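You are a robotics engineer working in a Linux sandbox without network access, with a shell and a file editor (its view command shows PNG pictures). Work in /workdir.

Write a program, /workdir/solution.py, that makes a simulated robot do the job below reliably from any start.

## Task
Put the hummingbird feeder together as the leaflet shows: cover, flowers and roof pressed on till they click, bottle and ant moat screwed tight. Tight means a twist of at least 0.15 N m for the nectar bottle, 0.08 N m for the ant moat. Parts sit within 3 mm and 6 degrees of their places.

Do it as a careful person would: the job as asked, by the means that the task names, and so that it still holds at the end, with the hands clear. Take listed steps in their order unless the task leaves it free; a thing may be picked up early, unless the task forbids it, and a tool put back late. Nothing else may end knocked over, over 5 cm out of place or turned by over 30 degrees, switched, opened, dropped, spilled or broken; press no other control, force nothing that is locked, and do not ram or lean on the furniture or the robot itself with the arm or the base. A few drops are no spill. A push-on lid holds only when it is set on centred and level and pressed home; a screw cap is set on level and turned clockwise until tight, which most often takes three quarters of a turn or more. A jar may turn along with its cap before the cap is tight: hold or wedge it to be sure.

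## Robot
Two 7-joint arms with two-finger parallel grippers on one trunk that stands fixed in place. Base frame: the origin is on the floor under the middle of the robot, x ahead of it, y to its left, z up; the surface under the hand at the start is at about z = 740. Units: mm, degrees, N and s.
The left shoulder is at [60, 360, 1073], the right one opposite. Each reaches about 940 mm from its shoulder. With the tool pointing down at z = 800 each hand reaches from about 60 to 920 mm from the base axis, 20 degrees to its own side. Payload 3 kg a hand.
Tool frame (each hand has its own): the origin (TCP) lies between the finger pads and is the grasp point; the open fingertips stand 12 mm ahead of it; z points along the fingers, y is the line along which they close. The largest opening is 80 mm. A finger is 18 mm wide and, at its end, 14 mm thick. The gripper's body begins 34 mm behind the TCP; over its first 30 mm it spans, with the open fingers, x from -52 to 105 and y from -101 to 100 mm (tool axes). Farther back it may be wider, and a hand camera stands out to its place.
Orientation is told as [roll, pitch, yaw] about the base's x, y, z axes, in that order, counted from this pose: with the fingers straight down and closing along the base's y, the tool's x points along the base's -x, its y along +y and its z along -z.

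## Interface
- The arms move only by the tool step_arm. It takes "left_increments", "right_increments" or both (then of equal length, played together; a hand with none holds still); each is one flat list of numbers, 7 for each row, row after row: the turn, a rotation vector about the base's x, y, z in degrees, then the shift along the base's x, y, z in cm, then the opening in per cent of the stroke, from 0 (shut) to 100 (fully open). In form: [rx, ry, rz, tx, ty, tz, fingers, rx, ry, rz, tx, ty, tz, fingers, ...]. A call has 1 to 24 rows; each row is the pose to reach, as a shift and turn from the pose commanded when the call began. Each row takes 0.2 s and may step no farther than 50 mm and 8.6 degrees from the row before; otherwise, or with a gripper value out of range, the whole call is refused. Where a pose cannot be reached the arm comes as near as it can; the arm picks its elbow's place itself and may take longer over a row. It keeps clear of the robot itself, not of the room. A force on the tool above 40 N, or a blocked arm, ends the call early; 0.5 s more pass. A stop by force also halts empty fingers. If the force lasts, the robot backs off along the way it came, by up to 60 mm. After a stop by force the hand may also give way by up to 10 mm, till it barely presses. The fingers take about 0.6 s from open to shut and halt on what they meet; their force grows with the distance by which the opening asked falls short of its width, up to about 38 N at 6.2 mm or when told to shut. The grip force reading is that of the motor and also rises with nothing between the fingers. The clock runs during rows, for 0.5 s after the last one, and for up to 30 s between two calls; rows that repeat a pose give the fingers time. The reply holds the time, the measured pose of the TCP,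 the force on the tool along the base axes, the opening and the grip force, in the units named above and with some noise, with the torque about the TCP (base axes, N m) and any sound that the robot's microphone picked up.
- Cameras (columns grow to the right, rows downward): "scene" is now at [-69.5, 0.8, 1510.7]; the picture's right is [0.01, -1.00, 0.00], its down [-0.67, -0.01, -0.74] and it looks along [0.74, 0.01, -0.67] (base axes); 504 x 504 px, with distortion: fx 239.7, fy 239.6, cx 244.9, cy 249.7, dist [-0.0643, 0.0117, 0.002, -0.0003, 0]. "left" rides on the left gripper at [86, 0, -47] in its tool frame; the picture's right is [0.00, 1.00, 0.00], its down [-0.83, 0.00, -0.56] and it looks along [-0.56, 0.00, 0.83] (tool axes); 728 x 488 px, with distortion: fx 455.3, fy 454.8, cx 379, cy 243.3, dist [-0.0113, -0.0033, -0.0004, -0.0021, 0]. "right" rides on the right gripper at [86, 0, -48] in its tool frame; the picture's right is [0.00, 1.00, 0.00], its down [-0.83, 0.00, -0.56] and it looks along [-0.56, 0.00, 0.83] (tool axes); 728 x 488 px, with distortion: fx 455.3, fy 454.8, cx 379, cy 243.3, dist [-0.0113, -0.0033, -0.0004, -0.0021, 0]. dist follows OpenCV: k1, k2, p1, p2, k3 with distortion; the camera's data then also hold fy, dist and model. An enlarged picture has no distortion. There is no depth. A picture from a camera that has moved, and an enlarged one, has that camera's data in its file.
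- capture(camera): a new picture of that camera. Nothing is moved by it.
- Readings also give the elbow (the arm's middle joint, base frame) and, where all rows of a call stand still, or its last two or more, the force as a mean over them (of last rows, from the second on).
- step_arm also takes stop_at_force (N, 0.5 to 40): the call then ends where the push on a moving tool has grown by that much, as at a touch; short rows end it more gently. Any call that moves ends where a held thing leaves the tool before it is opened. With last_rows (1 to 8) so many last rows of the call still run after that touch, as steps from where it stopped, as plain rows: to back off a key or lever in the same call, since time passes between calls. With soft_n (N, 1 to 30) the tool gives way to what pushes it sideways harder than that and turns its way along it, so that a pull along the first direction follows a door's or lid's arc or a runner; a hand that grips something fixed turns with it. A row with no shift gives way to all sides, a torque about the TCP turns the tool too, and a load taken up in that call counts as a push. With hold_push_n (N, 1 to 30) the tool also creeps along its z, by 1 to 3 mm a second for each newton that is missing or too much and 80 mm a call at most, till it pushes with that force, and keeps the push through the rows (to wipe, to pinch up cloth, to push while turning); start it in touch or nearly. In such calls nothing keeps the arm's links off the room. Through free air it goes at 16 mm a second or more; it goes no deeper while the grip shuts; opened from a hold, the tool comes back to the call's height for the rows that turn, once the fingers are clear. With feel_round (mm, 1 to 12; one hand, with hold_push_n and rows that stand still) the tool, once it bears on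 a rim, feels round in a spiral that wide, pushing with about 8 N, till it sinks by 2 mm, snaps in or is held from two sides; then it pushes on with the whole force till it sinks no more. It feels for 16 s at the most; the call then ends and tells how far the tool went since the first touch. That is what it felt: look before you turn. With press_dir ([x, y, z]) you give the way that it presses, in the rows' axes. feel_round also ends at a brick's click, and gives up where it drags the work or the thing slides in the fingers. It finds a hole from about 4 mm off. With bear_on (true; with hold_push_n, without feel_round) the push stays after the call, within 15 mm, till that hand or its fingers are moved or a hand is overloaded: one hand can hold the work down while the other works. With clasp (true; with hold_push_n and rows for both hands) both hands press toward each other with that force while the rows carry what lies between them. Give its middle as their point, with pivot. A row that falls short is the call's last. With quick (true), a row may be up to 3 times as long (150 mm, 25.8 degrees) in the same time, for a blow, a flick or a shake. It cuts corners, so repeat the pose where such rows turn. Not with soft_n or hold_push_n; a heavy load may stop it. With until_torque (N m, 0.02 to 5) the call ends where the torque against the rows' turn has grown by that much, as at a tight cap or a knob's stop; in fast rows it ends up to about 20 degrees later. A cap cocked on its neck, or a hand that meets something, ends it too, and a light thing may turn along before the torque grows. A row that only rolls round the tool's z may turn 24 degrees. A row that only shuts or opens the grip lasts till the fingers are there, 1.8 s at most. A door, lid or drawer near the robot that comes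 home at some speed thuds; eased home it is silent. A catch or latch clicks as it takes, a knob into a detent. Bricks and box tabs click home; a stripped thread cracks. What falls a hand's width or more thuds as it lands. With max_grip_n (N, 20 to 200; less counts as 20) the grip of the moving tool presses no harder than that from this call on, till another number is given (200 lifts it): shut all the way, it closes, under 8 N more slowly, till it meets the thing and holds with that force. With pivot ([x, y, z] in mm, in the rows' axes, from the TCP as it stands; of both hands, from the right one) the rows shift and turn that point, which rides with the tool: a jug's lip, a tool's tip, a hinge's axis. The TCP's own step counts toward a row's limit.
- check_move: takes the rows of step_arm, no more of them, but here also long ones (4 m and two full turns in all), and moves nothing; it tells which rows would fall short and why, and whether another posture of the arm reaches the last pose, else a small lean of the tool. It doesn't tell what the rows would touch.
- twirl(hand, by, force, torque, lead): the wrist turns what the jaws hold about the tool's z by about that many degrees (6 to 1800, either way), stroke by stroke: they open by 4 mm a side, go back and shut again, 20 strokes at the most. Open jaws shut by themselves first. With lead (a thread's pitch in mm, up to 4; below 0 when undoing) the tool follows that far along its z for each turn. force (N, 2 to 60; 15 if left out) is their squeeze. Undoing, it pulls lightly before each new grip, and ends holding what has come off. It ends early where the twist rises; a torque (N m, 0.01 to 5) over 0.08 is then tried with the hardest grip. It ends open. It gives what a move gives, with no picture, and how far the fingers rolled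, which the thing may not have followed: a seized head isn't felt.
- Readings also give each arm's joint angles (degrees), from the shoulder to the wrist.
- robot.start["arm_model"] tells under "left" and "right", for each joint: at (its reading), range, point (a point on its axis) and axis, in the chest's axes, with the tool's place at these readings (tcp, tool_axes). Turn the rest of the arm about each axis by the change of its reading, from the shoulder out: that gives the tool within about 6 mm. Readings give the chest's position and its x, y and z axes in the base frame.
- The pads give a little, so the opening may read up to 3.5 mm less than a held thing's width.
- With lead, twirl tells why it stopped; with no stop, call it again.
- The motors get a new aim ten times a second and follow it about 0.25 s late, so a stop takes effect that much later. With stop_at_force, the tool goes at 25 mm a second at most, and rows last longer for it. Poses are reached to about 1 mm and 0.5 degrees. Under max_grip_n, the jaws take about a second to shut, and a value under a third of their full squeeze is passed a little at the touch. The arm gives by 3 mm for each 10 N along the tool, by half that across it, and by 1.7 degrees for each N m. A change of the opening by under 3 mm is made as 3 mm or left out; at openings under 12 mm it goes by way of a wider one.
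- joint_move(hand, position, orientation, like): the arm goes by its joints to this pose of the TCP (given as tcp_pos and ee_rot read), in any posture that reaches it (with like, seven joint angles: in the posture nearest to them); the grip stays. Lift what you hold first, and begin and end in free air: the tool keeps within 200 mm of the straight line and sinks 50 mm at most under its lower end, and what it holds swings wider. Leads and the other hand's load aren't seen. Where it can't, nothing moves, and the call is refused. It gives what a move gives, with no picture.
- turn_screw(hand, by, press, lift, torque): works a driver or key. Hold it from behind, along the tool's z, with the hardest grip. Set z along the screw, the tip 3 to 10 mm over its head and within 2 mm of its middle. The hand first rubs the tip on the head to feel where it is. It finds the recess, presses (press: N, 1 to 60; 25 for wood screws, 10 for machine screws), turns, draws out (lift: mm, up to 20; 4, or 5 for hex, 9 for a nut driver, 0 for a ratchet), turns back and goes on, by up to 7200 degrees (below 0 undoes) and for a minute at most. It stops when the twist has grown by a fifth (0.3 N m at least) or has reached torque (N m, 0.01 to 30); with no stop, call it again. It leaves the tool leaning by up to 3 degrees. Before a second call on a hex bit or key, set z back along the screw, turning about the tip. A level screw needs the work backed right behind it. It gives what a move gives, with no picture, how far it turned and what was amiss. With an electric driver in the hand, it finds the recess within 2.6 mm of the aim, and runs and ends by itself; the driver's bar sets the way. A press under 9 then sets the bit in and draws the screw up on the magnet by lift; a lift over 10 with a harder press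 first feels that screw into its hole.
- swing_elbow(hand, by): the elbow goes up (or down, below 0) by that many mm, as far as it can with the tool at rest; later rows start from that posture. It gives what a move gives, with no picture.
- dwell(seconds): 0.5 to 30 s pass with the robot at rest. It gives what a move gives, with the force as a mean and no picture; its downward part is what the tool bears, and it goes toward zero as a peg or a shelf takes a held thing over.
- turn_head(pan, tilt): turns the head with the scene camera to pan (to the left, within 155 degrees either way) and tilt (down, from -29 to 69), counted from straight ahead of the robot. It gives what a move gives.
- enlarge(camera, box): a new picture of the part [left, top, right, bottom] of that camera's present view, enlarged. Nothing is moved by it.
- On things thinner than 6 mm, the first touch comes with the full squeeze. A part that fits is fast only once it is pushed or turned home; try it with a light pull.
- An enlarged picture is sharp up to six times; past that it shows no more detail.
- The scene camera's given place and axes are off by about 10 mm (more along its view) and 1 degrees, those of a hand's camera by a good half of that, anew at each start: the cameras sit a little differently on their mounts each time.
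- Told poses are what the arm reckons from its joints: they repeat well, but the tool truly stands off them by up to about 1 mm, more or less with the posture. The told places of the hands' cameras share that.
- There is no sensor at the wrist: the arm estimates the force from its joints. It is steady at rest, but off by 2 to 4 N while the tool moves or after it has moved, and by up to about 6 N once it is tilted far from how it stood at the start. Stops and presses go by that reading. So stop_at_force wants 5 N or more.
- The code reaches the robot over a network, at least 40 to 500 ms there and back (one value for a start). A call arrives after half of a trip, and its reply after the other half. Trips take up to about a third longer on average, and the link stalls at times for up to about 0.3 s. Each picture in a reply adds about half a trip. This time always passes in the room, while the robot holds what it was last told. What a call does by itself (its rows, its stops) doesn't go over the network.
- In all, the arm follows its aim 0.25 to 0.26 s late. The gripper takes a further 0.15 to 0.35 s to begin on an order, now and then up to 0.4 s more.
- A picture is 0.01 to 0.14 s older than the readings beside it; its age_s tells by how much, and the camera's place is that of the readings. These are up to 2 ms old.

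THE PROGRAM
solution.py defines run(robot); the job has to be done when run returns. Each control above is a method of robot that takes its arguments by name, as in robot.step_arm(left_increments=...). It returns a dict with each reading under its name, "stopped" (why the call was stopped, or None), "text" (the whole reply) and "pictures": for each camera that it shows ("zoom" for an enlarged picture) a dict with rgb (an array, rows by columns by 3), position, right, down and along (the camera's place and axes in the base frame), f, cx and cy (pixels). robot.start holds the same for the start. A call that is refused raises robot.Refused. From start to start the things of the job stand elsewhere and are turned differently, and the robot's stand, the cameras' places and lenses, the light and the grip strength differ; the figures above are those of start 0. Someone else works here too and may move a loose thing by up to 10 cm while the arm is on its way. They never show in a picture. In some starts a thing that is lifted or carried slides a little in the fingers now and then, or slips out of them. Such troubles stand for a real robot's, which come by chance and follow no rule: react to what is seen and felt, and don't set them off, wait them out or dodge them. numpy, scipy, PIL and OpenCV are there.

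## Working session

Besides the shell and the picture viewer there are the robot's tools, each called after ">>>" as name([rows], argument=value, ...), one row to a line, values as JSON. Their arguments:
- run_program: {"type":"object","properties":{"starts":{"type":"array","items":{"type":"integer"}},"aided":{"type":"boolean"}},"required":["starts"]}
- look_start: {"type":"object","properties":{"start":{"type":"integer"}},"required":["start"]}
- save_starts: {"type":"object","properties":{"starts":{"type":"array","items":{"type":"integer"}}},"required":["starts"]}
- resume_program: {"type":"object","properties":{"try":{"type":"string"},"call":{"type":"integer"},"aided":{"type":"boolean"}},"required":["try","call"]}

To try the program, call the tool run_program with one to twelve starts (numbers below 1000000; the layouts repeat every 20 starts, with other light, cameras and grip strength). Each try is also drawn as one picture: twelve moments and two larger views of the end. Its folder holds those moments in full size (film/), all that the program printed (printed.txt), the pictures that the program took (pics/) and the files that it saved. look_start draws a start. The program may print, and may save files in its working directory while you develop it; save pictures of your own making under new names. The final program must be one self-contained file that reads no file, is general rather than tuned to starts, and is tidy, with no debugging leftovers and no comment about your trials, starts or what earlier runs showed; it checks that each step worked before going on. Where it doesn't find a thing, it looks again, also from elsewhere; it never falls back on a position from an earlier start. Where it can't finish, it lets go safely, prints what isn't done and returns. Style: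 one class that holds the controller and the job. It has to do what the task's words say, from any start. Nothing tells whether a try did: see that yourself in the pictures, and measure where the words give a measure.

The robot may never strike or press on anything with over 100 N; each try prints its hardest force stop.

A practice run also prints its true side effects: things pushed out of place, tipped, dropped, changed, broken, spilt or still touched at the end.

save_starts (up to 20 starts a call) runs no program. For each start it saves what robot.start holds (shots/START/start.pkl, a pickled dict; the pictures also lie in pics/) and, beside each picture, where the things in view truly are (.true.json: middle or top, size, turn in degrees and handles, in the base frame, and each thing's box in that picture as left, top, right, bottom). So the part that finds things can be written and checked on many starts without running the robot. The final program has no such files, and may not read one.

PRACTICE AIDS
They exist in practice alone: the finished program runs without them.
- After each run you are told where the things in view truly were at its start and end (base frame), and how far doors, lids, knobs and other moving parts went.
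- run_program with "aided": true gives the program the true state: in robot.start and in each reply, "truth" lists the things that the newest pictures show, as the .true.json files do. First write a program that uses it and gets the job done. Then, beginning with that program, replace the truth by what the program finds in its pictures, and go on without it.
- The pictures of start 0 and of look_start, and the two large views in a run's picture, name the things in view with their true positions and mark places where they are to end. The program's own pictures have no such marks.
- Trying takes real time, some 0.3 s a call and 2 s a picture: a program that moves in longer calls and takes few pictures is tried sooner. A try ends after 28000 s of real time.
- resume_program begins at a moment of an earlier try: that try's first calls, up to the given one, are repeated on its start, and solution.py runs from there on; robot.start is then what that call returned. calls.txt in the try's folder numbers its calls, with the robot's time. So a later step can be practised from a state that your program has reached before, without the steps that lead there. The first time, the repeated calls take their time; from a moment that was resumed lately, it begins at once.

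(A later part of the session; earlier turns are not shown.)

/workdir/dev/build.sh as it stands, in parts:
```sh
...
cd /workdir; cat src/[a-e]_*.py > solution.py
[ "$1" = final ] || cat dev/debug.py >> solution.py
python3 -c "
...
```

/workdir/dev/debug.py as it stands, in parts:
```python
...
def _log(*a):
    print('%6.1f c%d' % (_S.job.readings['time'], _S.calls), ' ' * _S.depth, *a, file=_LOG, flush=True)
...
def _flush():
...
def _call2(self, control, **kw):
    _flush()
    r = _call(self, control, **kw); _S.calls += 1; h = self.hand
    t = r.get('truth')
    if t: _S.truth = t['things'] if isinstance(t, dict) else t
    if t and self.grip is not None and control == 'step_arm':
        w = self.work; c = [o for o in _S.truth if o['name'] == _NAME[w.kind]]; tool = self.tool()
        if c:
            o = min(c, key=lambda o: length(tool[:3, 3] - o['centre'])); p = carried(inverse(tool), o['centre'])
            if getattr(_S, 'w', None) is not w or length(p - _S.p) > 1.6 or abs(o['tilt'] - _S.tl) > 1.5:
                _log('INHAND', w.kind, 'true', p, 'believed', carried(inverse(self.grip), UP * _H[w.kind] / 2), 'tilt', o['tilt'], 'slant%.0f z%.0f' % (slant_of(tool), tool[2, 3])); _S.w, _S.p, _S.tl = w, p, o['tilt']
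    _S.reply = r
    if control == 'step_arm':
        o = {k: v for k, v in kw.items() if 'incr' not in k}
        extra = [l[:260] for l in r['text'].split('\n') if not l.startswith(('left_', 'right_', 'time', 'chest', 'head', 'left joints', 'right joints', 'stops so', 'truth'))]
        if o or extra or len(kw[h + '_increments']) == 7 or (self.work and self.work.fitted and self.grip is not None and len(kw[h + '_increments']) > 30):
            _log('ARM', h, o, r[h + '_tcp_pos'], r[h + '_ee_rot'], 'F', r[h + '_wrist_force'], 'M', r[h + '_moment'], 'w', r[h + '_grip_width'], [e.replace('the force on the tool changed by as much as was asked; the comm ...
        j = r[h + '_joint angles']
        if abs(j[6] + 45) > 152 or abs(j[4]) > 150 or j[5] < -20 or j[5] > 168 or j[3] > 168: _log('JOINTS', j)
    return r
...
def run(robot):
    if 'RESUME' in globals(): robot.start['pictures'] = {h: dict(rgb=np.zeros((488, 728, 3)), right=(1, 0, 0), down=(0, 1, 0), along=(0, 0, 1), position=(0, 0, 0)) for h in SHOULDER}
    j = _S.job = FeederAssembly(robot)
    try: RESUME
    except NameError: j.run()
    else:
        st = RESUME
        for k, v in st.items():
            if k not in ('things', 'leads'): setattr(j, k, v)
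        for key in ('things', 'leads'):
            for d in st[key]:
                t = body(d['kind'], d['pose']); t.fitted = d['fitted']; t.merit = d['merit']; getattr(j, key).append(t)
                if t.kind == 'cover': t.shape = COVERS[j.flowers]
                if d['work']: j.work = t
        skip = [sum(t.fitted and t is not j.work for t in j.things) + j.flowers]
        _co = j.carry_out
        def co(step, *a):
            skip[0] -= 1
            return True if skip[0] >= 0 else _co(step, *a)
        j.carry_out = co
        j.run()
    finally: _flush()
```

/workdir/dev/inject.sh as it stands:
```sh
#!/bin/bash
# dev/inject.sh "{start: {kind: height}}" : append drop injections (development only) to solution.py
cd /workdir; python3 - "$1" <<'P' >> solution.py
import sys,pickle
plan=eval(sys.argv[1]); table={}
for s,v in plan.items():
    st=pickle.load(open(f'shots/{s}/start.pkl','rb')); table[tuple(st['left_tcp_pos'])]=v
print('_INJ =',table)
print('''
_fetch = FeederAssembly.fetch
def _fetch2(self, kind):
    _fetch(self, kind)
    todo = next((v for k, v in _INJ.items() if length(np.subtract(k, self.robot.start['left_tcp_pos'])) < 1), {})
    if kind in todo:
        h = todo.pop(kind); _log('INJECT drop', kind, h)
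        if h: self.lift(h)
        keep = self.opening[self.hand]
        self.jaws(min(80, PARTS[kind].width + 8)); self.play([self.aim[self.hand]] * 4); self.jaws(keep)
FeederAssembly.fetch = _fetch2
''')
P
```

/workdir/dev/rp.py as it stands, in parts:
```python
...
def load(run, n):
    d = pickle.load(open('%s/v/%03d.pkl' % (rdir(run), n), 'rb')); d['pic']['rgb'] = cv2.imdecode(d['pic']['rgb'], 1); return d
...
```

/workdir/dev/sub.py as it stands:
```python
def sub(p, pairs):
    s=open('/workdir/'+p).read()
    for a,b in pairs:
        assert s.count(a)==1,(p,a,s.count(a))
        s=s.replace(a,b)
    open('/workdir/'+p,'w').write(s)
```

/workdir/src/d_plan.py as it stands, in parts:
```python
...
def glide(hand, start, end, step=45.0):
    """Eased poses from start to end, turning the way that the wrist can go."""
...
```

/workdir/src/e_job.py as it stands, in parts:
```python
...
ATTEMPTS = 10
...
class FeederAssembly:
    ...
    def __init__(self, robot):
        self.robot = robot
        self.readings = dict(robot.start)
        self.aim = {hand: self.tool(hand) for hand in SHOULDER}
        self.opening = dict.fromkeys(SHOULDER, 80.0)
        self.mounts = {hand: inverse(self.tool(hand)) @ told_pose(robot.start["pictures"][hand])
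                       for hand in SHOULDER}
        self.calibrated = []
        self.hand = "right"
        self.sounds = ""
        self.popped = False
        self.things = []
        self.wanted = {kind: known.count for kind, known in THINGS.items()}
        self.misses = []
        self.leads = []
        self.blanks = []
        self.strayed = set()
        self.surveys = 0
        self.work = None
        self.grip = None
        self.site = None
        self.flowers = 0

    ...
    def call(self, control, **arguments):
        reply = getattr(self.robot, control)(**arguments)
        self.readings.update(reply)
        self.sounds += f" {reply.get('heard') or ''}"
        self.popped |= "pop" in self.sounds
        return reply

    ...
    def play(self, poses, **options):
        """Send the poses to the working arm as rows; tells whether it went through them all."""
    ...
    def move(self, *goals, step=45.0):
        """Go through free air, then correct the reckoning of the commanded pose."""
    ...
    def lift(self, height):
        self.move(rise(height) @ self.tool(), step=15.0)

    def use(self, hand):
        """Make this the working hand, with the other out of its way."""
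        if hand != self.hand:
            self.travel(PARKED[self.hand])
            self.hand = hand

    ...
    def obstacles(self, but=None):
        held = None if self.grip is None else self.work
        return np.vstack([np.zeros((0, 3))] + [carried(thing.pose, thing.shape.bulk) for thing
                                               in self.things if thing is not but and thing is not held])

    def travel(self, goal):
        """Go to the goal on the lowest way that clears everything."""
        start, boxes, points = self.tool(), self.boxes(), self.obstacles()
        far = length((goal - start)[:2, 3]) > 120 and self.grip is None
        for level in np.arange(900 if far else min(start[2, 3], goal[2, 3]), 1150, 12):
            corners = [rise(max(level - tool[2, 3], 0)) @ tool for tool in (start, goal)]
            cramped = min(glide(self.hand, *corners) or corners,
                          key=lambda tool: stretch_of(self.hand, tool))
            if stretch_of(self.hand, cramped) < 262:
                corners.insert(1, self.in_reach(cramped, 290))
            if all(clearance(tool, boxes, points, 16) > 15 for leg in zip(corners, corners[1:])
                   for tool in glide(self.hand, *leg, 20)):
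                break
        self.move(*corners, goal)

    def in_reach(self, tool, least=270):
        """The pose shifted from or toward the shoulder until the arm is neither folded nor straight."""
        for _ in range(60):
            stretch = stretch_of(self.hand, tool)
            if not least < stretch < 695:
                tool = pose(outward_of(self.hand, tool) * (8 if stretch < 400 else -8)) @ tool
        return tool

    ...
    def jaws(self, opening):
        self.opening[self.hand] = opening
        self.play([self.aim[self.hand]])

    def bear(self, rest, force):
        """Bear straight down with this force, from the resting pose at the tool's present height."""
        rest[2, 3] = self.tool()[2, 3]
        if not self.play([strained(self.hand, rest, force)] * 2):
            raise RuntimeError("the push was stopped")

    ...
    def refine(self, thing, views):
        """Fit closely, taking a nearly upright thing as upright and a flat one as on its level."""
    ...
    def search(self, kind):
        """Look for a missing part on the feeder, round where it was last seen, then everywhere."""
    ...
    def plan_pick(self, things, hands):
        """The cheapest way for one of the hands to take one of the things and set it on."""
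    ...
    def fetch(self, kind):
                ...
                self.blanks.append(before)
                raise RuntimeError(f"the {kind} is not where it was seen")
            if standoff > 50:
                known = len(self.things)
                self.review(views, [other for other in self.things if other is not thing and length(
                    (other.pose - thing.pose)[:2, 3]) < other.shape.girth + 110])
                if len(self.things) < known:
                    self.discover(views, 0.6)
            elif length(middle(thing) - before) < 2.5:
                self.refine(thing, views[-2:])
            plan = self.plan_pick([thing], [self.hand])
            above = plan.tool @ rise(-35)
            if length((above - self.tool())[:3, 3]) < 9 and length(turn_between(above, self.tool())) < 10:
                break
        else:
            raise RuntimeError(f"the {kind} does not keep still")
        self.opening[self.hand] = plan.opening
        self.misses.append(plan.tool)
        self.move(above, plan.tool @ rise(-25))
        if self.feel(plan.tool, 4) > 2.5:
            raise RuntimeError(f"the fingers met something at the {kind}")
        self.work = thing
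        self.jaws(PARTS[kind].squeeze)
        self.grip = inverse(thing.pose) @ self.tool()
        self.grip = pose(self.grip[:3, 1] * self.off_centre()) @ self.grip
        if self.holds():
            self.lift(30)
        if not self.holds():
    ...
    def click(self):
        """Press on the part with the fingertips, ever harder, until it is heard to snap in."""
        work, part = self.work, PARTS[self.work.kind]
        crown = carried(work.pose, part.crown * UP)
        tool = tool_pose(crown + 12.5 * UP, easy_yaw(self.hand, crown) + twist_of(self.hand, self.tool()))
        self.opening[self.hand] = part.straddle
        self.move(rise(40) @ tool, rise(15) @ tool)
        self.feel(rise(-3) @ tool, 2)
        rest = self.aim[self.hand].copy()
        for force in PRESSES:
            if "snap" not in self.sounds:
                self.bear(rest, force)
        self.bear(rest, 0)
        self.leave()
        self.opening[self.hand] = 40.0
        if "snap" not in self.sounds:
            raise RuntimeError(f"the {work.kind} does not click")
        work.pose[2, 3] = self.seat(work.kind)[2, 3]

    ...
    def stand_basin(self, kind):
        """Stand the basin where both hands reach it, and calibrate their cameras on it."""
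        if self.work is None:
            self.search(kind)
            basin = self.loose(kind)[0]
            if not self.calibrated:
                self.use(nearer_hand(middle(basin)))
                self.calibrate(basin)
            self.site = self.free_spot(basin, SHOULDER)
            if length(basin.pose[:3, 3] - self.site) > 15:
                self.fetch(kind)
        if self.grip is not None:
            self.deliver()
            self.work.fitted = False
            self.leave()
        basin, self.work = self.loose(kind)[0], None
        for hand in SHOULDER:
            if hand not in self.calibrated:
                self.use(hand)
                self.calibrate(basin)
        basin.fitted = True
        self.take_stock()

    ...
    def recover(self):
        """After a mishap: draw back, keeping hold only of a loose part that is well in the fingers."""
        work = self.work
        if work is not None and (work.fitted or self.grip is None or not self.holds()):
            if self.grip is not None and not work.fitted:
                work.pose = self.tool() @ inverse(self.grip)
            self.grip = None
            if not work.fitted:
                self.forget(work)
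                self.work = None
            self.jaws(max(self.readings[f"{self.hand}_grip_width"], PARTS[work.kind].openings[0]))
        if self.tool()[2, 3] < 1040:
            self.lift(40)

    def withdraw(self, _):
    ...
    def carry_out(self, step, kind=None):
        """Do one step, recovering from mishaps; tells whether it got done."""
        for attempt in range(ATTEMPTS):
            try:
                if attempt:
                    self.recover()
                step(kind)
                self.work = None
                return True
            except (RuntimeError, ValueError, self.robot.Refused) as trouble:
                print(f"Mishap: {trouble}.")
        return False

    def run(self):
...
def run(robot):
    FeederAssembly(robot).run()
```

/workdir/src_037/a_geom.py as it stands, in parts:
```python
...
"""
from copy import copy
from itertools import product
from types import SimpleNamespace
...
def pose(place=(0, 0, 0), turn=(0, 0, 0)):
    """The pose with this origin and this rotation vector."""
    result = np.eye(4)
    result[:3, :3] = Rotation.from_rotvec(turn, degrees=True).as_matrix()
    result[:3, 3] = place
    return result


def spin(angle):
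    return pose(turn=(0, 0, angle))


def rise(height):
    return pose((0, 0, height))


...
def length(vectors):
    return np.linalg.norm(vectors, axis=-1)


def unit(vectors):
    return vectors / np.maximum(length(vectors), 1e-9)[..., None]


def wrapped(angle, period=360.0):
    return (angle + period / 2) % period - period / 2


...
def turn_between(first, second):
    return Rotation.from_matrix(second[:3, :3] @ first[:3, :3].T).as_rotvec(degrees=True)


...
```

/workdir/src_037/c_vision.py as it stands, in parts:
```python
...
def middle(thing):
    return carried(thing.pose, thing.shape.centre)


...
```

```bash
cd /workdir && cat > /tmp/ed.py <<'E'
exec(open('dev/sub.py').read())
sub('src/a_geom.py', [("from copy import copy\n", "from contextlib import suppress\nfrom copy import copy\n")])
sub('src/e_job.py', [
('''    def use(self, hand):
''', '''    def unwind(self):
        """If the shoulder is wound up near its stops, go high and swing it into its other posture."""
        hand, angles = self.hand, f"{self.hand}_joint angles"
        if max(abs(self.readings[angles][joint]) for joint in (0, 2)) < 135:
            return
        for _ in range(20):  # on a stop the arm gets on only little by little
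            tool = self.tool()
            if self.play(glide(hand, tool, self.in_reach(rise(max(1060 - tool[2, 3], 0)) @ tool))):
                first, second, third, *rest = self.readings[angles]
                with suppress(self.robot.Refused):
                    self.call("joint_move", hand=hand, position=self.readings[f"{hand}_tcp_pos"],
                              orientation=self.readings[f"{hand}_ee_rot"],
                              like=[wrapped(first + 180), -second, wrapped(third + 180), *rest])
                self.aim[hand] = self.tool()
                return

    def use(self, hand):
'''),
('''        start, boxes, points = self.tool(), self.boxes(), self.obstacles()
        far = length((goal - start)[:2, 3]) > 120 and self.grip is None
        for level in np.arange(900 if far else min(start[2, 3], goal[2, 3]), 1150, 12):
''', '''        self.unwind()
        start, boxes, points = self.tool(), self.boxes(), self.obstacles()
        far = length((goal - start)[:2, 3]) > 120 and self.grip is None
        for level in np.arange(900 if far else min(start[2, 3], goal[2, 3], 1140), 1150, 12):
'''),
('''            elif length(middle(thing) - before) < 2.5:
                self.refine(thing, views[-2:])
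            plan = self.plan_pick([thing], [self.hand])
            above = plan.tool @ rise(-35)
            if length((above - self.tool())[:3, 3]) < 9 and length(turn_between(above, self.tool())) < 10:
                break
        else:
            raise RuntimeError(f"the {kind} does not keep still")
        self.opening[self.hand] = plan.opening
''', '''            elif length(middle(thing) - before) < 2.5:
                self.refine(thing, views[-2:])
            plan = self.plan_pick([thing], [self.hand])
            above = plan.tool @ rise(-35)
            if length((above - self.tool())[:3, 3]) < 9 and length(turn_between(above, self.tool())) < 10:
                break
        else:
            if length(middle(thing) - before) > 4:
                raise RuntimeError(f"the {kind} does not keep still")
            self.travel(above)
        self.opening[self.hand], self.sounds = plan.opening, ""
'''),
('''            if "snap" not in self.sounds:
                self.bear(rest, force)
''', '''            if "snap" not in self.sounds and (self.tool() - tool)[2, 3] > -7:
                self.bear(rest, force)
'''),
('''        if self.work is None:
            self.sounds = ""
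            self.search(kind)
''', '''        if self.work is None:
            self.search(kind)
'''),
('''        if self.tool()[2, 3] < 1040:
            self.lift(40)
''', '''        self.unwind()
        if self.tool()[2, 3] < 1040:
            self.lift(40)
'''),
('''        for attempt in range(ATTEMPTS):
''', '''        self.sounds = ""
        for attempt in range(ATTEMPTS):
'''),
("except (RuntimeError, ValueError, self.robot.Refused) as trouble:", "except Exception as trouble:  # whatever it is, the hands must not be left in the work"),
])
sub('dev/debug.py', [
("if abs(j[6] + 45) > 152 or", "if abs(j[0]) > 135 or abs(j[2]) > 135 or abs(j[6] + 45) > 152 or"),
("j[5] < -20", "j[5] < -27"),
("    _S.reply = r\n", "    _S.reply = r\n    if control == 'joint_move': _log('JOINTS joint_move', r[h + '_joint angles'])\n"),
("""    try: RESUME
    except NameError: j.run()
    else:
""", """    try: _go(j)
    finally: _flush()
def _go(j):
    if 'RESUME' not in globals(): j.run()
    else:
"""),
("        j.run()\n    finally: _flush()", "        j.run()"),
])
E
python3 /tmp/ed.py; python3 - <<'E'
s=open('/workdir/dev/inject.sh').read()
s=s.replace("""        h = todo.pop(kind); _log('INJECT drop', kind, h)
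        if h: self.lift(h)
""","""        h, d, a = todo.pop(kind); _log('INJECT drop', kind, h, d, a)
        up = rise(h) @ self.tool(); way = spin(a)[:3, :3] @ unit((self.site - up[:3, 3]) * [1, 1, 0])
        self.move(up, pose(d * way) @ up)
""").replace("""self.jaws(keep)
""","""self.jaws(keep)
        raise RuntimeError('injected drop')
""")
open('/workdir/dev/inject.sh','w').write(s)
E
dev/build.sh; tail -22 dev/debug.py | cut -c1-120; python3 -c "
import pickle;st=pickle.load(open('shots/1/start.pkl','rb'));print(type(st['left_tcp_pos']),type(st['left_joint angles']))"
```

```text
1668 solution.py
    if 'RESUME' in globals(): robot.start['pictures'] = {h: dict(rgb=np.zeros((488, 728, 3)), right=(1, 0, 0), down=(0, 
    j = _S.job = FeederAssembly(robot)
    try: _go(j)
    finally: _flush()
def _go(j):
    if 'RESUME' not in globals(): j.run()
    else:
        st = RESUME
        for k, v in st.items():
            if k not in ('things', 'leads'): setattr(j, k, v)
        for key in ('things', 'leads'):
            for d in st[key]:
                t = body(d['kind'], d['pose']); t.fitted = d['fitted']; t.merit = d['merit']; getattr(j, key).append(t)
                if t.kind == 'cover': t.shape = COVERS[j.flowers]
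                if d['work']: j.work = t
        skip = [sum(t.fitted and t is not j.work for t in j.things) + j.flowers]
        _co = j.carry_out
        def co(step, *a):
            skip[0] -= 1
            return True if skip[0] >= 0 else _co(step, *a)
        j.carry_out = co
        j.run()
<class 'list'> <class 'list'>
```

```bash
cd /workdir && dev/inject.sh "{1:dict(bottle=(20,60,0),moat=(20,60,0)),3:dict(bottle=(40,130,0),roof=(30,120,0)),6:dict(bottle=(10,35,0),moat=(40,140,0)),9:dict(bottle=(50,90,40),roof=(50,50,0)),13:dict(moat=(30,30,0),roof=(10,35,0)),14:dict(moat=(50,100,-40),bottle=(30,20,0)),15:dict(moat=(10,170,0),washer=(30,100,0)),18:dict(bottle=(30,170,0),cover=(30,60,0)),19:dict(moat=(30,80,40),ring=(30,80,0)),4:dict(roof=(60,170,0),moat=(60,50,0)),10:dict(bottle=(60,150,-30),washer=(20,50,0))}" && python3 -c "
import ast;ast.parse(open('solution.py').read())"
```

```text
(no output)
```

>>> run_program(starts=[1,3,6,9,13,14,15,18,19,4,10,16], aided=true)

```text
start 1: the program ran to its end; ended at 761 s after 365 calls; force stops 0; side effects: none; picture: runs/041_start1/film.png
truly, at the start (base frame, mm): feeder basin middle [621.0, 231.0, 757.0], turned -5.0 degrees; perch ring middle [627.0, 580.0, 757.0], turned -92.0 degrees; neck washer middle [553.0, 437.0, 754.0], turned -92.0 degrees; feeder cover middle [655.0, -5.0, 762.0], turned -90.0 degrees; feeder flower middle [528.0, 32.0, 759.0], turned -90.0 degrees; feeder flower middle [379.0, -65.0, 752.0], turned -34.0 degrees; feeder flower middle [351.0, -123.0, 752.0], turned 99.0 degrees; feeder flower middle [431.0, -30.0, 752.0], turned 178.0 degrees; feeder flower middle [528.0, -192.0, 759.0], turned 2.0 degrees; nectar bottle middle [670.0, -115.0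, 808.0], turned -90.0 degrees; copper roof middle [678.0, 434.0, 769.0], turned -92.0 degrees; ant moat middle [610.0, -185.0, 775.0], turned -90.0 degrees; flower tray middle [610.0, -80.0, 751.0], turned -90.0 degrees; perch tray middle [626.0, 535.0, 748.0], turned -92.0 degrees; feeder leaflet middle [898.0, 200.0, 873.0], turned -84.0 degrees
truly, at the end (base frame, mm): feeder basin middle [434.0, 207.0, 757.0], turned -131.0 degrees; perch ring middle [434.0, 207.0, 756.0], turned -101.0 degrees; neck washer middle [434.0, 208.0, 785.0], turned -140.0 degrees; feeder cover middle [434.0, 207.0, 786.0], turned -120.0 degrees; feeder flower middle [450.0, 171.0, 788.0], turned -47.0 degrees; feeder flower middle [442.0, 246.0, 788.0], turned -53.0 degrees; feeder flower middle [399.0, 227.0, 788.0], turned 169.0 degrees; feeder flower middle [473.0, 211.0, 788.0], turned -114.0 degrees; feeder flower middle [404.0, 180.0, 788.0], turned -55.0 degrees; nectar bottle middle [661.0, 209.0, 804.0], turned 20.0 degrees; copper roof middle [678.0, 434.0, 769.0], turned -92.0 degrees; ant moat middle [609.0, -185.0, 775.0], turned -90.0 degrees; perch tray middle [626.0, 535.0, 748.0], turned -92.0 degrees; yellow t-shirt middle [560.0, 852.0, 762.0], its own corners (two of the hem, then the upper outer ends) [[583.0, 801.0, 743.0], [554.0, 856.0, 742.0], [622.0, 884.0, 741.0], [445.0, 808.0, 741.0]], the middle of its top edge [525.0, 897.0, 742.0], 22% lying open
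Mishap: injected drop.
Mishap: the feeder is not to be seen.
Mishap: the feeder is not to be seen.
Mishap: the feeder is not to be seen.
Mishap: the feeder is not to be seen.
Mishap: the feeder is not to be seen.
Mishap: the feeder is not to be seen.
Mishap: the feeder is not to be seen.
Mishap: the feeder is not to be seen.
Mishap: the feeder is not to be seen.
Not done: bottle, roof, moat.

start 3: the program ran to its end; ended at 912 s after 397 calls; force stops 0; side effects: none; picture: runs/041_start3/film.png
truly, at the start (base frame, mm): feeder basin middle [746.0, 196.0, 757.0], turned -112.0 degrees; perch ring middle [734.0, 524.0, 757.0], turned -94.0 degrees; neck washer middle [654.0, 384.0, 754.0], turned -94.0 degrees; feeder cover middle [763.0, -51.0, 762.0], turned -93.0 degrees; feeder flower middle [638.0, -7.0, 759.0], turned -93.0 degrees; feeder flower middle [454.0, -99.0, 752.0], turned 138.0 degrees; feeder flower middle [659.0, -166.0, 755.0], turned -16.0 degrees; feeder flower middle [603.0, -179.0, 756.0], turned -129.0 degrees; feeder flower middle [627.0, -231.0, 759.0], turned -1.0 degrees; nectar bottle middle [772.0, -161.0, 808.0], turned -93.0 degrees; copper roof middle [779.0, 375.0, 769.0], turned -94.0 degrees; ant moat middle [709.0, -228.0, 775.0], turned -93.0 degrees; flower tray middle [714.0, -123.0, 751.0], turned -93.0 degrees
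truly, at the end (base frame, mm): feeder basin middle [453.0, 68.0, 757.0], turned 109.0 degrees; perch ring middle [453.0, 68.0, 756.0], turned -150.0 degrees; neck washer middle [452.0, 71.0, 794.0], turned -165.0 degrees; feeder cover middle [453.0, 68.0, 786.0], turned -54.0 degrees; feeder flower middle [465.0, 106.0, 788.0], turned -85.0 degrees; feeder flower middle [493.0, 68.0, 788.0], turned -155.0 degrees; feeder flower middle [465.0, 30.0, 788.0], turned 69.0 degrees; feeder flower middle [420.0, 44.0, 788.0], turned 109.0 degrees; feeder flower middle [420.0, 91.0, 788.0], turned 90.0 degrees; nectar bottle middle [772.0, -161.0, 808.0], turned -93.0 degrees; copper roof middle [779.0, 375.0, 769.0], turned -94.0 degrees; ant moat middle [709.0, -228.0, 775.0], turned -93.0 degrees; yellow t-shirt middle [660.0, 802.0, 762.0], its own corners (two of the hem, then the upper outer ends) [[683.0, 751.0, 743.0], [654.0, 806.0, 742.0], [722.0, 834.0, 741.0], [545.0, 758.0, 741.0]], the middle of its top edge [625.0, 847.0, 742.0], 22% lying open
Mishap: the arm was stopped on its way.
Mishap: the fingers did not get the washer.
Mishap: the washer has slipped out.
Mishap: the washer is not where it was seen.
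Mishap: the washer is not where it was seen.
Mishap: the washer is not where it was seen.
Mishap: the washer is not where it was seen.
Mishap: the washer is not where it was seen.
Mishap: the washer is not where it was seen.
Mishap: the washer is not where it was seen.
Not done: washer, bottle, roof, moat.

start 6: the program ran to its end; ended at 1319 s after 587 calls; force stops 0; side effects: none; picture: runs/041_start6/film.png
truly, at the start (base frame, mm): feeder basin middle [631.0, 134.0, 757.0], turned -166.0 degrees; perch ring middle [581.0, 474.0, 757.0], turned -75.0 degrees; neck washer middle [551.0, 315.0, 754.0], turned -75.0 degrees; feeder cover middle [655.0, -105.0, 762.0], turned -90.0 degrees; feeder flower middle [528.0, -68.0, 759.0], turned -90.0 degrees; feeder flower middle [406.0, -125.0, 752.0], turned -14.0 degrees; feeder flower middle [436.0, -203.0, 752.0], turned 42.0 degrees; feeder flower middle [560.0, -200.0, 756.0], turned 107.0 degrees; feeder flower middle [528.0, -292.0, 759.0], turned 2.0 degrees; nectar bottle middle [670.0, -215.0, 808.0], turned -90.0 degrees; copper roof middle [672.0, 348.0, 769.0], turned -75.0 degrees; ant moat middle [610.0, -285.0, 775.0], turned -90.0 degrees; feeder leaflet middle [904.0, 138.0, 873.0], turned -91.0 degrees; perch tray middle [593.0, 430.0, 748.0], turned -75.0 degrees; flower tray middle [610.0, -180.0, 751.0], turned -90.0 degrees
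truly, at the end (base frame, mm): feeder basin middle [456.0, 108.0, 757.0], turned -103.0 degrees; perch ring middle [456.0, 108.0, 756.0], turned 68.0 degrees; neck washer middle [456.0, 108.0, 784.0], turned 36.0 degrees; feeder cover middle [456.0, 108.0, 786.0], turned 94.0 degrees; feeder flower middle [496.0, 111.0, 788.0], turned 165.0 degrees; feeder flower middle [422.0, 129.0, 788.0], turned -51.0 degrees; feeder flower middle [426.0, 82.0, 788.0], turned -110.0 degrees; feeder flower middle [466.0, 147.0, 788.0], turned 35.0 degrees; feeder flower middle [471.0, 71.0, 788.0], turned -122.0 degrees; nectar bottle middle [456.0, 108.0, 851.0], turned 50.0 degrees; copper roof middle [456.0, 108.0, 928.0], turned 37.0 degrees; ant moat middle [456.0, 108.0, 970.0], turned 86.0 degrees; yellow t-shirt middle [560.0, 752.0, 762.0], its own corners (two of the hem, then the upper outer ends) [[583.0, 701.0, 743.0], [554.0, 756.0, 742.0], [622.0, 784.0, 741.0], [445.0, 708.0, 741.0]], the middle of its top edge [525.0, 797.0, 742.0], 22% lying open; perch tray middle [593.0, 430.0, 748.0], turned -75.0 degrees
Mishap: the flower is not where it was seen.
Mishap: the flower needs another grip.
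Mishap: the flower needs another grip.
Mishap: the flower needs another grip.
Mishap: injected drop.
Mishap: injected drop.
The feeder is assembled.

start 9: the program ran to its end; ended at 1084 s after 565 calls; force stops 0; side effects: none; picture: runs/041_start9/film.png
truly, at the start (base frame, mm): feeder basin middle [614.0, 151.0, 757.0], turned 37.0 degrees; perch ring middle [672.0, 540.0, 757.0], turned -87.0 degrees; neck washer middle [611.0, 391.0, 754.0], turned -87.0 degrees; feeder cover middle [739.0, -57.0, 762.0], turned -91.0 degrees; feeder flower middle [613.0, -18.0, 759.0], turned -91.0 degrees; feeder flower middle [432.0, -184.0, 752.0], turned 15.0 degrees; feeder flower middle [594.0, -179.0, 756.0], turned 177.0 degrees; feeder flower middle [455.0, -36.0, 752.0], turned -58.0 degrees; feeder flower middle [610.0, -242.0, 759.0], turned 1.0 degrees; nectar bottle middle [753.0, -167.0, 808.0], turned -91.0 degrees; copper roof middle [735.0, 398.0, 769.0], turned -87.0 degrees; ant moat middle [692.0, -236.0, 775.0], turned -91.0 degrees; flower tray middle [693.0, -131.0, 751.0], turned -91.0 degrees; perch tray middle [675.0, 495.0, 748.0], turned -87.0 degrees; feeder leaflet middle [967.0, 201.0, 873.0], turned -89.0 degrees
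truly, at the end (base frame, mm): feeder basin middle [489.0, 139.0, 757.0], turned 98.0 degrees; perch ring middle [489.0, 138.0, 756.0], turned 58.0 degrees; neck washer middle [490.0, 139.0, 785.0], turned 44.0 degrees; feeder cover middle [489.0, 139.0, 786.0], turned 138.0 degrees; feeder flower middle [525.0, 123.0, 788.0], turned 174.0 degrees; feeder flower middle [450.0, 131.0, 788.0], turned 168.0 degrees; feeder flower middle [516.0, 169.0, 788.0], turned -80.0 degrees; feeder flower middle [485.0, 99.0, 788.0], turned -177.0 degrees; feeder flower middle [469.0, 174.0, 788.0], turned -116.0 degrees; nectar bottle middle [489.0, 139.0, 851.0], turned 39.0 degrees; copper roof middle [489.0, 139.0, 928.0], turned 44.0 degrees; ant moat middle [489.0, 139.0, 970.0], turned 84.0 degrees; yellow t-shirt middle [610.0, 802.0, 762.0], its own corners (two of the hem, then the upper outer ends) [[633.0, 751.0, 743.0], [604.0, 806.0, 742.0], [672.0, 834.0, 741.0], [495.0, 758.0, 741.0]], the middle of its top edge [575.0, 847.0, 742.0], 22% lying open; perch tray middle [675.0, 495.0, 748.0], turned -87.0 degrees
Mishap: the basin is not where it was seen.
Mishap: injected drop.
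Mishap: injected drop.
The feeder is assembled.

start 13: the program ran to its end; ended at 1114 s after 551 calls; force stops 0; side effects: none; picture: runs/041_start13/film.png
truly, at the start (base frame, mm): feeder basin middle [708.0, 57.0, 757.0], turned 123.0 degrees; perch ring middle [740.0, 399.0, 757.0], turned -92.0 degrees; neck washer middle [666.0, 256.0, 754.0], turned -92.0 degrees; feeder cover middle [755.0, -155.0, 762.0], turned -90.0 degrees; feeder flower middle [628.0, -118.0, 759.0], turned -90.0 degrees; feeder flower middle [634.0, -174.0, 759.0], turned -67.0 degrees; feeder flower middle [518.0, -222.0, 752.0], turned -72.0 degrees; feeder flower middle [508.0, -131.0, 752.0], turned -118.0 degrees; feeder flower middle [628.0, -342.0, 759.0], turned 2.0 degrees; nectar bottle middle [770.0, -265.0, 808.0], turned -90.0 degrees; copper roof middle [791.0, 252.0, 769.0], turned -92.0 degrees; ant moat middle [710.0, -335.0, 775.0], turned -90.0 degrees; perch tray middle [739.0, 354.0, 748.0], turned -92.0 degrees; flower tray middle [710.0, -230.0, 751.0], turned -90.0 degrees
truly, at the end (base frame, mm): feeder basin middle [511.0, 66.0, 757.0], turned -158.0 degrees; perch ring middle [511.0, 65.0, 756.0], turned 91.0 degrees; neck washer middle [512.0, 66.0, 785.0], turned 60.0 degrees; feeder cover middle [511.0, 66.0, 786.0], turned 159.0 degrees; feeder flower middle [525.0, 103.0, 788.0], turned 81.0 degrees; feeder flower middle [551.0, 64.0, 788.0], turned -130.0 degrees; feeder flower middle [477.0, 44.0, 788.0], turned 81.0 degrees; feeder flower middle [521.0, 27.0, 788.0], turned 135.0 degrees; feeder flower middle [480.0, 91.0, 788.0], turned -94.0 degrees; nectar bottle middle [511.0, 66.0, 851.0], turned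 39.0 degrees; copper roof middle [511.0, 66.0, 928.0], turned -35.0 degrees; ant moat middle [511.0, 66.0, 970.0], turned 75.0 degrees; yellow t-shirt middle [660.0, 702.0, 762.0], its own corners (two of the hem, then the upper outer ends) [[683.0, 651.0, 743.0], [654.0, 706.0, 742.0], [722.0, 734.0, 741.0], [545.0, 658.0, 741.0]], the middle of its top edge [625.0, 747.0, 742.0], 22% lying open
Mishap: injected drop.
Mishap: injected drop.
The feeder is assembled.

start 14: the program ran to its end; ended at 991 s after 402 calls; force stops 0; side effects: none; picture: runs/041_start14/film.png
truly, at the start (base frame, mm): feeder basin middle [716.0, 257.0, 757.0], turned -72.0 degrees; perch ring middle [683.0, 622.0, 757.0], turned -97.0 degrees; neck washer middle [596.0, 486.0, 754.0], turned -97.0 degrees; feeder cover middle [732.0, 40.0, 762.0], turned -92.0 degrees; feeder flower middle [606.0, 82.0, 759.0], turned -92.0 degrees; feeder flower middle [570.0, -10.0, 756.0], turned 43.0 degrees; feeder flower middle [456.0, 19.0, 752.0], turned -75.0 degrees; feeder flower middle [580.0, -93.0, 756.0], turned 99.0 degrees; feeder flower middle [598.0, -142.0, 759.0], turned 0.0 degrees; nectar bottle middle [743.0, -71.0, 808.0], turned -92.0 degrees; copper roof middle [720.0, 471.0, 769.0], turned -97.0 degrees; ant moat middle [680.0, -138.0, 775.0], turned -92.0 degrees; flower tray middle [684.0, -33.0, 751.0], turned -92.0 degrees; perch tray middle [677.0, 577.0, 748.0], turned -97.0 degrees
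truly, at the end (base frame, mm): feeder basin middle [430.0, 200.0, 757.0], turned 161.0 degrees; perch ring middle [429.0, 199.0, 756.0], turned -102.0 degrees; neck washer middle [429.0, 200.0, 785.0], turned -145.0 degrees; feeder cover middle [430.0, 200.0, 786.0], turned -102.0 degrees; feeder flower middle [426.0, 240.0, 788.0], turned -93.0 degrees; feeder flower middle [391.0, 208.0, 788.0], turned -34.0 degrees; feeder flower middle [466.0, 216.0, 788.0], turned -24.0 degrees; feeder flower middle [456.0, 170.0, 788.0], turned -138.0 degrees; feeder flower middle [410.0, 165.0, 788.0], turned 38.0 degrees; nectar bottle middle [613.0, 344.0, 768.0], turned -142.0 degrees; copper roof middle [720.0, 471.0, 769.0], turned -97.0 degrees; ant moat middle [679.0, -138.0, 775.0], turned -92.0 degrees; perch tray middle [677.0, 577.0, 748.0], turned -97.0 degrees
Mishap: the basin is not where it was seen.
Mishap: injected drop.
Mishap: the bottle needs another grip.
Mishap: the bottle needs another grip.
Mishap: the bottle needs another grip.
Mishap: the bottle needs another grip.
Mishap: the bottle needs another grip.
Mishap: the bottle needs another grip.
Mishap: the bottle needs another grip.
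Mishap: the bottle needs another grip.
Mishap: the bottle needs another grip.
Not done: bottle, roof, moat.

start 15: the program ran to its end; ended at 1157 s after 577 calls; force stops 0; side effects: none; picture: runs/041_start15/film.png
truly, at the start (base frame, mm): feeder basin middle [649.0, 86.0, 757.0], turned 18.0 degrees; perch ring middle [638.0, 425.0, 757.0], turned -92.0 degrees; neck washer middle [564.0, 282.0, 754.0], turned -92.0 degrees; feeder cover middle [678.0, -106.0, 762.0], turned -92.0 degrees; feeder flower middle [552.0, -65.0, 759.0], turned -92.0 degrees; feeder flower middle [404.0, -221.0, 752.0], turned -47.0 degrees; feeder flower middle [529.0, -231.0, 755.0], turned 101.0 degrees; feeder flower middle [411.0, -77.0, 752.0], turned -53.0 degrees; feeder flower middle [545.0, -289.0, 759.0], turned 0.0 degrees; nectar bottle middle [690.0, -217.0, 808.0], turned -92.0 degrees; copper roof middle [689.0, 278.0, 769.0], turned -92.0 degrees; ant moat middle [628.0, -285.0, 775.0], turned -92.0 degrees; flower tray middle [631.0, -180.0, 751.0], turned -92.0 degrees; perch tray middle [637.0, 380.0, 748.0], turned -92.0 degrees; feeder leaflet middle [915.0, 31.0, 873.0], turned -99.0 degrees
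truly, at the end (base frame, mm): feeder basin middle [441.0, 100.0, 757.0], turned 103.0 degrees; perch ring middle [440.0, 100.0, 756.0], turned 83.0 degrees; neck washer middle [441.0, 101.0, 784.0], turned 115.0 degrees; feeder cover middle [441.0, 100.0, 786.0], turned 108.0 degrees; feeder flower middle [440.0, 140.0, 788.0], turned 139.0 degrees; feeder flower middle [464.0, 68.0, 788.0], turned -176.0 degrees; feeder flower middle [402.0, 112.0, 788.0], turned 70.0 degrees; feeder flower middle [417.0, 68.0, 788.0], turned 106.0 degrees; feeder flower middle [479.0, 112.0, 788.0], turned 172.0 degrees; nectar bottle middle [440.0, 100.0, 851.0], turned 43.0 degrees; copper roof middle [440.0, 100.0, 928.0], turned 15.0 degrees; ant moat middle [440.0, 100.0, 970.0], turned 109.0 degrees; yellow t-shirt middle [560.0, 752.0, 762.0], its own corners (two of the hem, then the upper outer ends) [[583.0, 701.0, 743.0], [554.0, 756.0, 742.0], [622.0, 784.0, 741.0], [445.0, 708.0, 741.0]], the middle of its top edge [525.0, 797.0, 742.0], 22% lying open
Mishap: injected drop.
Mishap: the washer is not where it was seen.
Mishap: injected drop.
The feeder is assembled.

start 18: the program ran to its end; ended at 1607 s after 492 calls; force stops 0; side effects: none; picture: runs/041_start18/film.png
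truly, at the start (base frame, mm): feeder basin middle [582.0, 135.0, 757.0], turned -144.0 degrees; perch ring middle [644.0, 545.0, 757.0], turned -99.0 degrees; neck washer middle [552.0, 413.0, 754.0], turned -99.0 degrees; feeder cover middle [655.0, -55.0, 762.0], turned -90.0 degrees; feeder flower middle [528.0, -18.0, 759.0], turned -90.0 degrees; feeder flower middle [464.0, -39.0, 751.0], turned -77.0 degrees; feeder flower middle [437.0, -145.0, 752.0], turned 137.0 degrees; feeder flower middle [550.0, -151.0, 756.0], turned 85.0 degrees; feeder flower middle [528.0, -242.0, 759.0], turned 2.0 degrees; nectar bottle middle [670.0, -165.0, 808.0], turned -90.0 degrees; copper roof middle [676.0, 394.0, 769.0], turned -99.0 degrees; ant moat middle [610.0, -235.0, 775.0], turned -90.0 degrees; flower tray middle [610.0, -130.0, 751.0], turned -90.0 degrees; perch tray middle [637.0, 501.0, 748.0], turned -99.0 degrees
truly, at the end (base frame, mm): feeder basin middle [462.0, 166.0, 757.0], turned 96.0 degrees; perch ring middle [461.0, 167.0, 756.0], turned -140.0 degrees; neck washer middle [462.0, 166.0, 785.0], turned -152.0 degrees; feeder cover middle [462.0, 166.0, 786.0], turned -66.0 degrees; feeder flower middle [435.0, 196.0, 788.0], turned -30.0 degrees; feeder flower middle [466.0, 126.0, 788.0], turned -138.0 degrees; feeder flower middle [501.0, 158.0, 788.0], turned -170.0 degrees; feeder flower middle [425.0, 150.0, 788.0], turned 18.0 degrees; feeder flower middle [482.0, 201.0, 788.0], turned 34.0 degrees; nectar bottle middle [517.0, 54.0, 768.0], turned -74.0 degrees; copper roof middle [676.0, 394.0, 769.0], turned -99.0 degrees; ant moat middle [610.0, -235.0, 775.0], turned -90.0 degrees; yellow t-shirt middle [560.0, 802.0, 762.0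], its own corners (two of the hem, then the upper outer ends) [[583.0, 751.0, 743.0], [554.0, 806.0, 742.0], [622.0, 834.0, 741.0], [445.0, 758.0, 741.0]], the middle of its top edge [525.0, 847.0, 742.0], 22% lying open; perch tray middle [637.0, 501.0, 748.0], turned -99.0 degrees
Mishap: injected drop.
Mishap: injected drop.
Mishap: the bottle is not where it was seen.
Mishap: the bottle is not where it was seen.
Mishap: no bottle is to be seen.
Mishap: no bottle is to be seen.
Mishap: no bottle is to be seen.
Mishap: no bottle is to be seen.
Mishap: no bottle is to be seen.
Mishap: no bottle is to be seen.
Mishap: no bottle is to be seen.
Not done: bottle, roof, moat.

start 19: the program ran to its end; ended at 1184 s after 540 calls; force stops 0; side effects: none; picture: runs/041_start19/film.png
truly, at the start (base frame, mm): feeder basin middle [629.0, 205.0, 757.0], turned -76.0 degrees; perch ring middle [625.0, 551.0, 757.0], turned -104.0 degrees; neck washer middle [523.0, 427.0, 754.0], turned -104.0 degrees; feeder cover middle [686.0, -17.0, 762.0], turned -98.0 degrees; feeder flower middle [565.0, 36.0, 759.0], turned -98.0 degrees; feeder flower middle [380.0, -47.0, 752.0], turned 7.0 degrees; feeder flower middle [534.0, -147.0, 755.0], turned 156.0 degrees; feeder flower middle [415.0, 26.0, 752.0], turned 95.0 degrees; feeder flower middle [535.0, -185.0, 759.0], turned -6.0 degrees; nectar bottle middle [686.0, -128.0, 808.0], turned -98.0 degrees; copper roof middle [644.0, 397.0, 769.0], turned -104.0 degrees; ant moat middle [617.0, -190.0, 775.0], turned -98.0 degrees; flower tray middle [631.0, -86.0, 751.0], turned -98.0 degrees; feeder leaflet middle [908.0, 260.0, 873.0], turned -92.0 degrees; perch tray middle [615.0, 508.0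, 748.0], turned -104.0 degrees
truly, at the end (base frame, mm): feeder basin middle [450.0, 193.0, 757.0], turned -25.0 degrees; perch ring middle [449.0, 192.0, 756.0], turned 118.0 degrees; feeder cover middle [450.0, 193.0, 786.0], turned 75.0 degrees; feeder flower middle [471.0, 227.0, 788.0], turned 69.0 degrees; feeder flower middle [452.0, 153.0, 788.0], turned 124.0 degrees; feeder flower middle [424.0, 224.0, 788.0], turned -8.0 degrees; feeder flower middle [413.0, 178.0, 788.0], turned -27.0 degrees; feeder flower middle [488.0, 183.0, 788.0], turned -134.0 degrees; nectar bottle middle [450.0, 193.0, 851.0], turned 23.0 degrees; copper roof middle [450.0, 193.0, 928.0], turned -3.0 degrees; ant moat middle [450.0, 193.0, 970.0], turned 81.0 degrees; perch tray middle [615.0, 508.0, 748.0], turned -104.0 degrees; yellow t-shirt middle [560.0, 852.0, 762.0], its own corners (two of the hem, then the upper outer ends) [[583.0, 801.0, 743.0], [554.0, 856.0, 742.0], [622.0, 884.0, 741.0], [445.0, 808.0, 741.0]], the middle of its top edge [525.0, 897.0, 742.0], 22% lying open
Mishap: injected drop.
Mishap: injected drop.
The feeder is assembled.

start 4: the program ran to its end; ended at 1324 s after 461 calls; force stops 0; side effects: none; picture: runs/041_start4/film.png
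truly, at the start (base frame, mm): feeder basin middle [765.0, 192.0, 757.0], turned 100.0 degrees; perch ring middle [740.0, 530.0, 757.0], turned -91.0 degrees; neck washer middle [668.0, 386.0, 754.0], turned -91.0 degrees; feeder cover middle [764.0, -51.0, 762.0], turned -89.0 degrees; feeder flower middle [636.0, -16.0, 759.0], turned -89.0 degrees; feeder flower middle [528.0, -60.0, 752.0], turned -70.0 degrees; feeder flower middle [606.0, -123.0, 756.0], turned -156.0 degrees; feeder flower middle [652.0, -155.0, 755.0], turned 5.0 degrees; feeder flower middle [641.0, -240.0, 759.0], turned 3.0 degrees; nectar bottle middle [781.0, -161.0, 808.0], turned -89.0 degrees; copper roof middle [793.0, 384.0, 769.0], turned -91.0 degrees; ant moat middle [722.0, -232.0, 775.0], turned -89.0 degrees; flower tray middle [720.0, -127.0, 751.0], turned -89.0 degrees
truly, at the end (base frame, mm): feeder basin middle [463.0, 88.0, 757.0], turned -37.0 degrees; perch ring middle [464.0, 88.0, 756.0], turned -135.0 degrees; neck washer middle [463.0, 89.0, 785.0], turned -144.0 degrees; feeder cover middle [463.0, 88.0, 786.0], turned -51.0 degrees; feeder flower middle [430.0, 110.0, 788.0], turned -53.0 degrees; feeder flower middle [503.0, 90.0, 788.0], turned -10.0 degrees; feeder flower middle [432.0, 63.0, 788.0], turned 119.0 degrees; feeder flower middle [478.0, 50.0, 788.0], turned 8.0 degrees; feeder flower middle [474.0, 126.0, 788.0], turned 51.0 degrees; nectar bottle middle [781.0, -161.0, 808.0], turned -89.0 degrees; copper roof middle [793.0, 384.0, 769.0], turned -91.0 degrees; ant moat middle [722.0, -232.0, 775.0], turned -89.0 degrees; yellow t-shirt middle [660.0, 802.0, 762.0], its own corners (two of the hem, then the upper outer ends) [[683.0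, 751.0, 743.0], [654.0, 806.0, 742.0], [722.0, 834.0, 741.0], [545.0, 758.0, 741.0]], the middle of its top edge [625.0, 847.0, 742.0], 22% lying open
Mishap: the washer has slipped out.
Mishap: the washer is not where it was seen.
Mishap: the washer is not where it was seen.
Mishap: no washer is to be seen.
Mishap: the washer is not where it was seen.
Mishap: the washer is not where it was seen.
Mishap: the washer is not where it was seen.
Mishap: the washer is not where it was seen.
Mishap: no washer is to be seen.
Mishap: the washer is not where it was seen.
Not done: washer, bottle, roof, moat.

start 10: the program ran to its end; ended at 1194 s after 558 calls; force stops 0; side effects: none; picture: runs/041_start10/film.png
truly, at the start (base frame, mm): feeder basin middle [605.0, 176.0, 757.0], turned -7.0 degrees; perch ring middle [681.0, 519.0, 757.0], turned -86.0 degrees; neck washer middle [622.0, 370.0, 754.0], turned -86.0 degrees; feeder cover middle [705.0, -55.0, 762.0], turned -90.0 degrees; feeder flower middle [578.0, -18.0, 759.0], turned -90.0 degrees; feeder flower middle [474.0, -106.0, 752.0], turned -36.0 degrees; feeder flower middle [511.0, -37.0, 751.0], turned -37.0 degrees; feeder flower middle [605.0, -116.0, 755.0], turned -43.0 degrees; feeder flower middle [578.0, -242.0, 759.0], turned 2.0 degrees; nectar bottle middle [720.0, -165.0, 808.0], turned -90.0 degrees; copper roof middle [747.0, 379.0, 769.0], turned -86.0 degrees; ant moat middle [660.0, -235.0, 775.0], turned -90.0 degrees; flower tray middle [660.0, -130.0, 751.0], turned -90.0 degrees; perch tray middle [684.0, 475.0, 748.0], turned -86.0 degrees; feeder leaflet middle [955.0, 206.0, 873.0], turned -96.0 degrees
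truly, at the end (base frame, mm): feeder basin middle [453.0, 128.0, 757.0], turned -134.0 degrees; perch ring middle [454.0, 127.0, 756.0], turned -127.0 degrees; neck washer middle [453.0, 127.0, 785.0], turned -107.0 degrees; feeder cover middle [453.0, 128.0, 786.0], turned -97.0 degrees; feeder flower middle [445.0, 167.0, 788.0], turned -58.0 degrees; feeder flower middle [488.0, 147.0, 788.0], turned -67.0 degrees; feeder flower middle [436.0, 92.0, 788.0], turned -67.0 degrees; feeder flower middle [482.0, 101.0, 788.0], turned 68.0 degrees; feeder flower middle [413.0, 133.0, 788.0], turned -33.0 degrees; nectar bottle middle [453.0, 128.0, 851.0], turned -132.0 degrees; copper roof middle [453.0, 128.0, 928.0], turned 14.0 degrees; ant moat middle [453.0, 128.0, 970.0], turned 92.0 degrees; yellow t-shirt middle [610.0, 802.0, 762.0], its own corners (two of the hem, then the upper outer ends) [[633.0, 751.0, 743.0], [604.0, 806.0, 742.0], [672.0, 834.0, 741.0], [495.0, 758.0, 741.0]], the middle of its top edge [575.0, 847.0, 742.0], 22% lying open
Mishap: injected drop.
Mishap: injected drop.
Mishap: the arm was stopped on its way.
The feeder is assembled.

start 16: the program ran to its end; ended at 1162 s after 551 calls; force stops 0; side effects: none; picture: runs/041_start16/film.png
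truly, at the start (base frame, mm): feeder basin middle [631.0, 116.0, 757.0], turned -124.0 degrees; perch ring middle [616.0, 450.0, 757.0], turned -96.0 degrees; neck washer middle [530.0, 314.0, 754.0], turned -96.0 degrees; feeder cover middle [655.0, -155.0, 762.0], turned -90.0 degrees; feeder flower middle [528.0, -118.0, 759.0], turned -90.0 degrees; feeder flower middle [454.0, -305.0, 751.0], turned -93.0 degrees; feeder flower middle [458.0, -120.0, 751.0], turned -87.0 degrees; feeder flower middle [406.0, -186.0, 752.0], turned -48.0 degrees; feeder flower middle [528.0, -342.0, 759.0], turned 2.0 degrees; nectar bottle middle [670.0, -265.0, 808.0], turned -90.0 degrees; copper roof middle [655.0, 300.0, 769.0], turned -96.0 degrees; ant moat middle [610.0, -335.0, 775.0], turned -90.0 degrees; flower tray middle [610.0, -230.0, 751.0], turned -90.0 degrees; perch tray middle [611.0, 405.0, 748.0], turned -96.0 degrees
truly, at the end (base frame, mm): feeder basin middle [496.0, 80.0, 757.0], turned -47.0 degrees; perch ring middle [496.0, 79.0, 756.0], turned 90.0 degrees; neck washer middle [496.0, 80.0, 784.0], turned 62.0 degrees; feeder cover middle [496.0, 80.0, 786.0], turned 146.0 degrees; feeder flower middle [498.0, 40.0, 788.0], turned 141.0 degrees; feeder flower middle [472.0, 111.0, 788.0], turned -142.0 degrees; feeder flower middle [535.0, 69.0, 788.0], turned -105.0 degrees; feeder flower middle [519.0, 113.0, 788.0], turned -161.0 degrees; feeder flower middle [459.0, 66.0, 788.0], turned 177.0 degrees; nectar bottle middle [496.0, 80.0, 851.0], turned 38.0 degrees; copper roof middle [497.0, 80.0, 928.0], turned 12.0 degrees; ant moat middle [497.0, 80.0, 970.0], turned 99.0 degrees; yellow t-shirt middle [560.0, 702.0, 762.0], its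 own corners (two of the hem, then the upper outer ends) [[583.0, 651.0, 743.0], [554.0, 706.0, 742.0], [622.0, 734.0, 741.0], [445.0, 658.0, 741.0]], the middle of its top edge [525.0, 747.0, 742.0], 22% lying open; perch tray middle [611.0, 405.0, 748.0], turned -96.0 degrees
Mishap: the ring needs another grip.
Mishap: the flower is not where it was seen.
The feeder is assembled.
```

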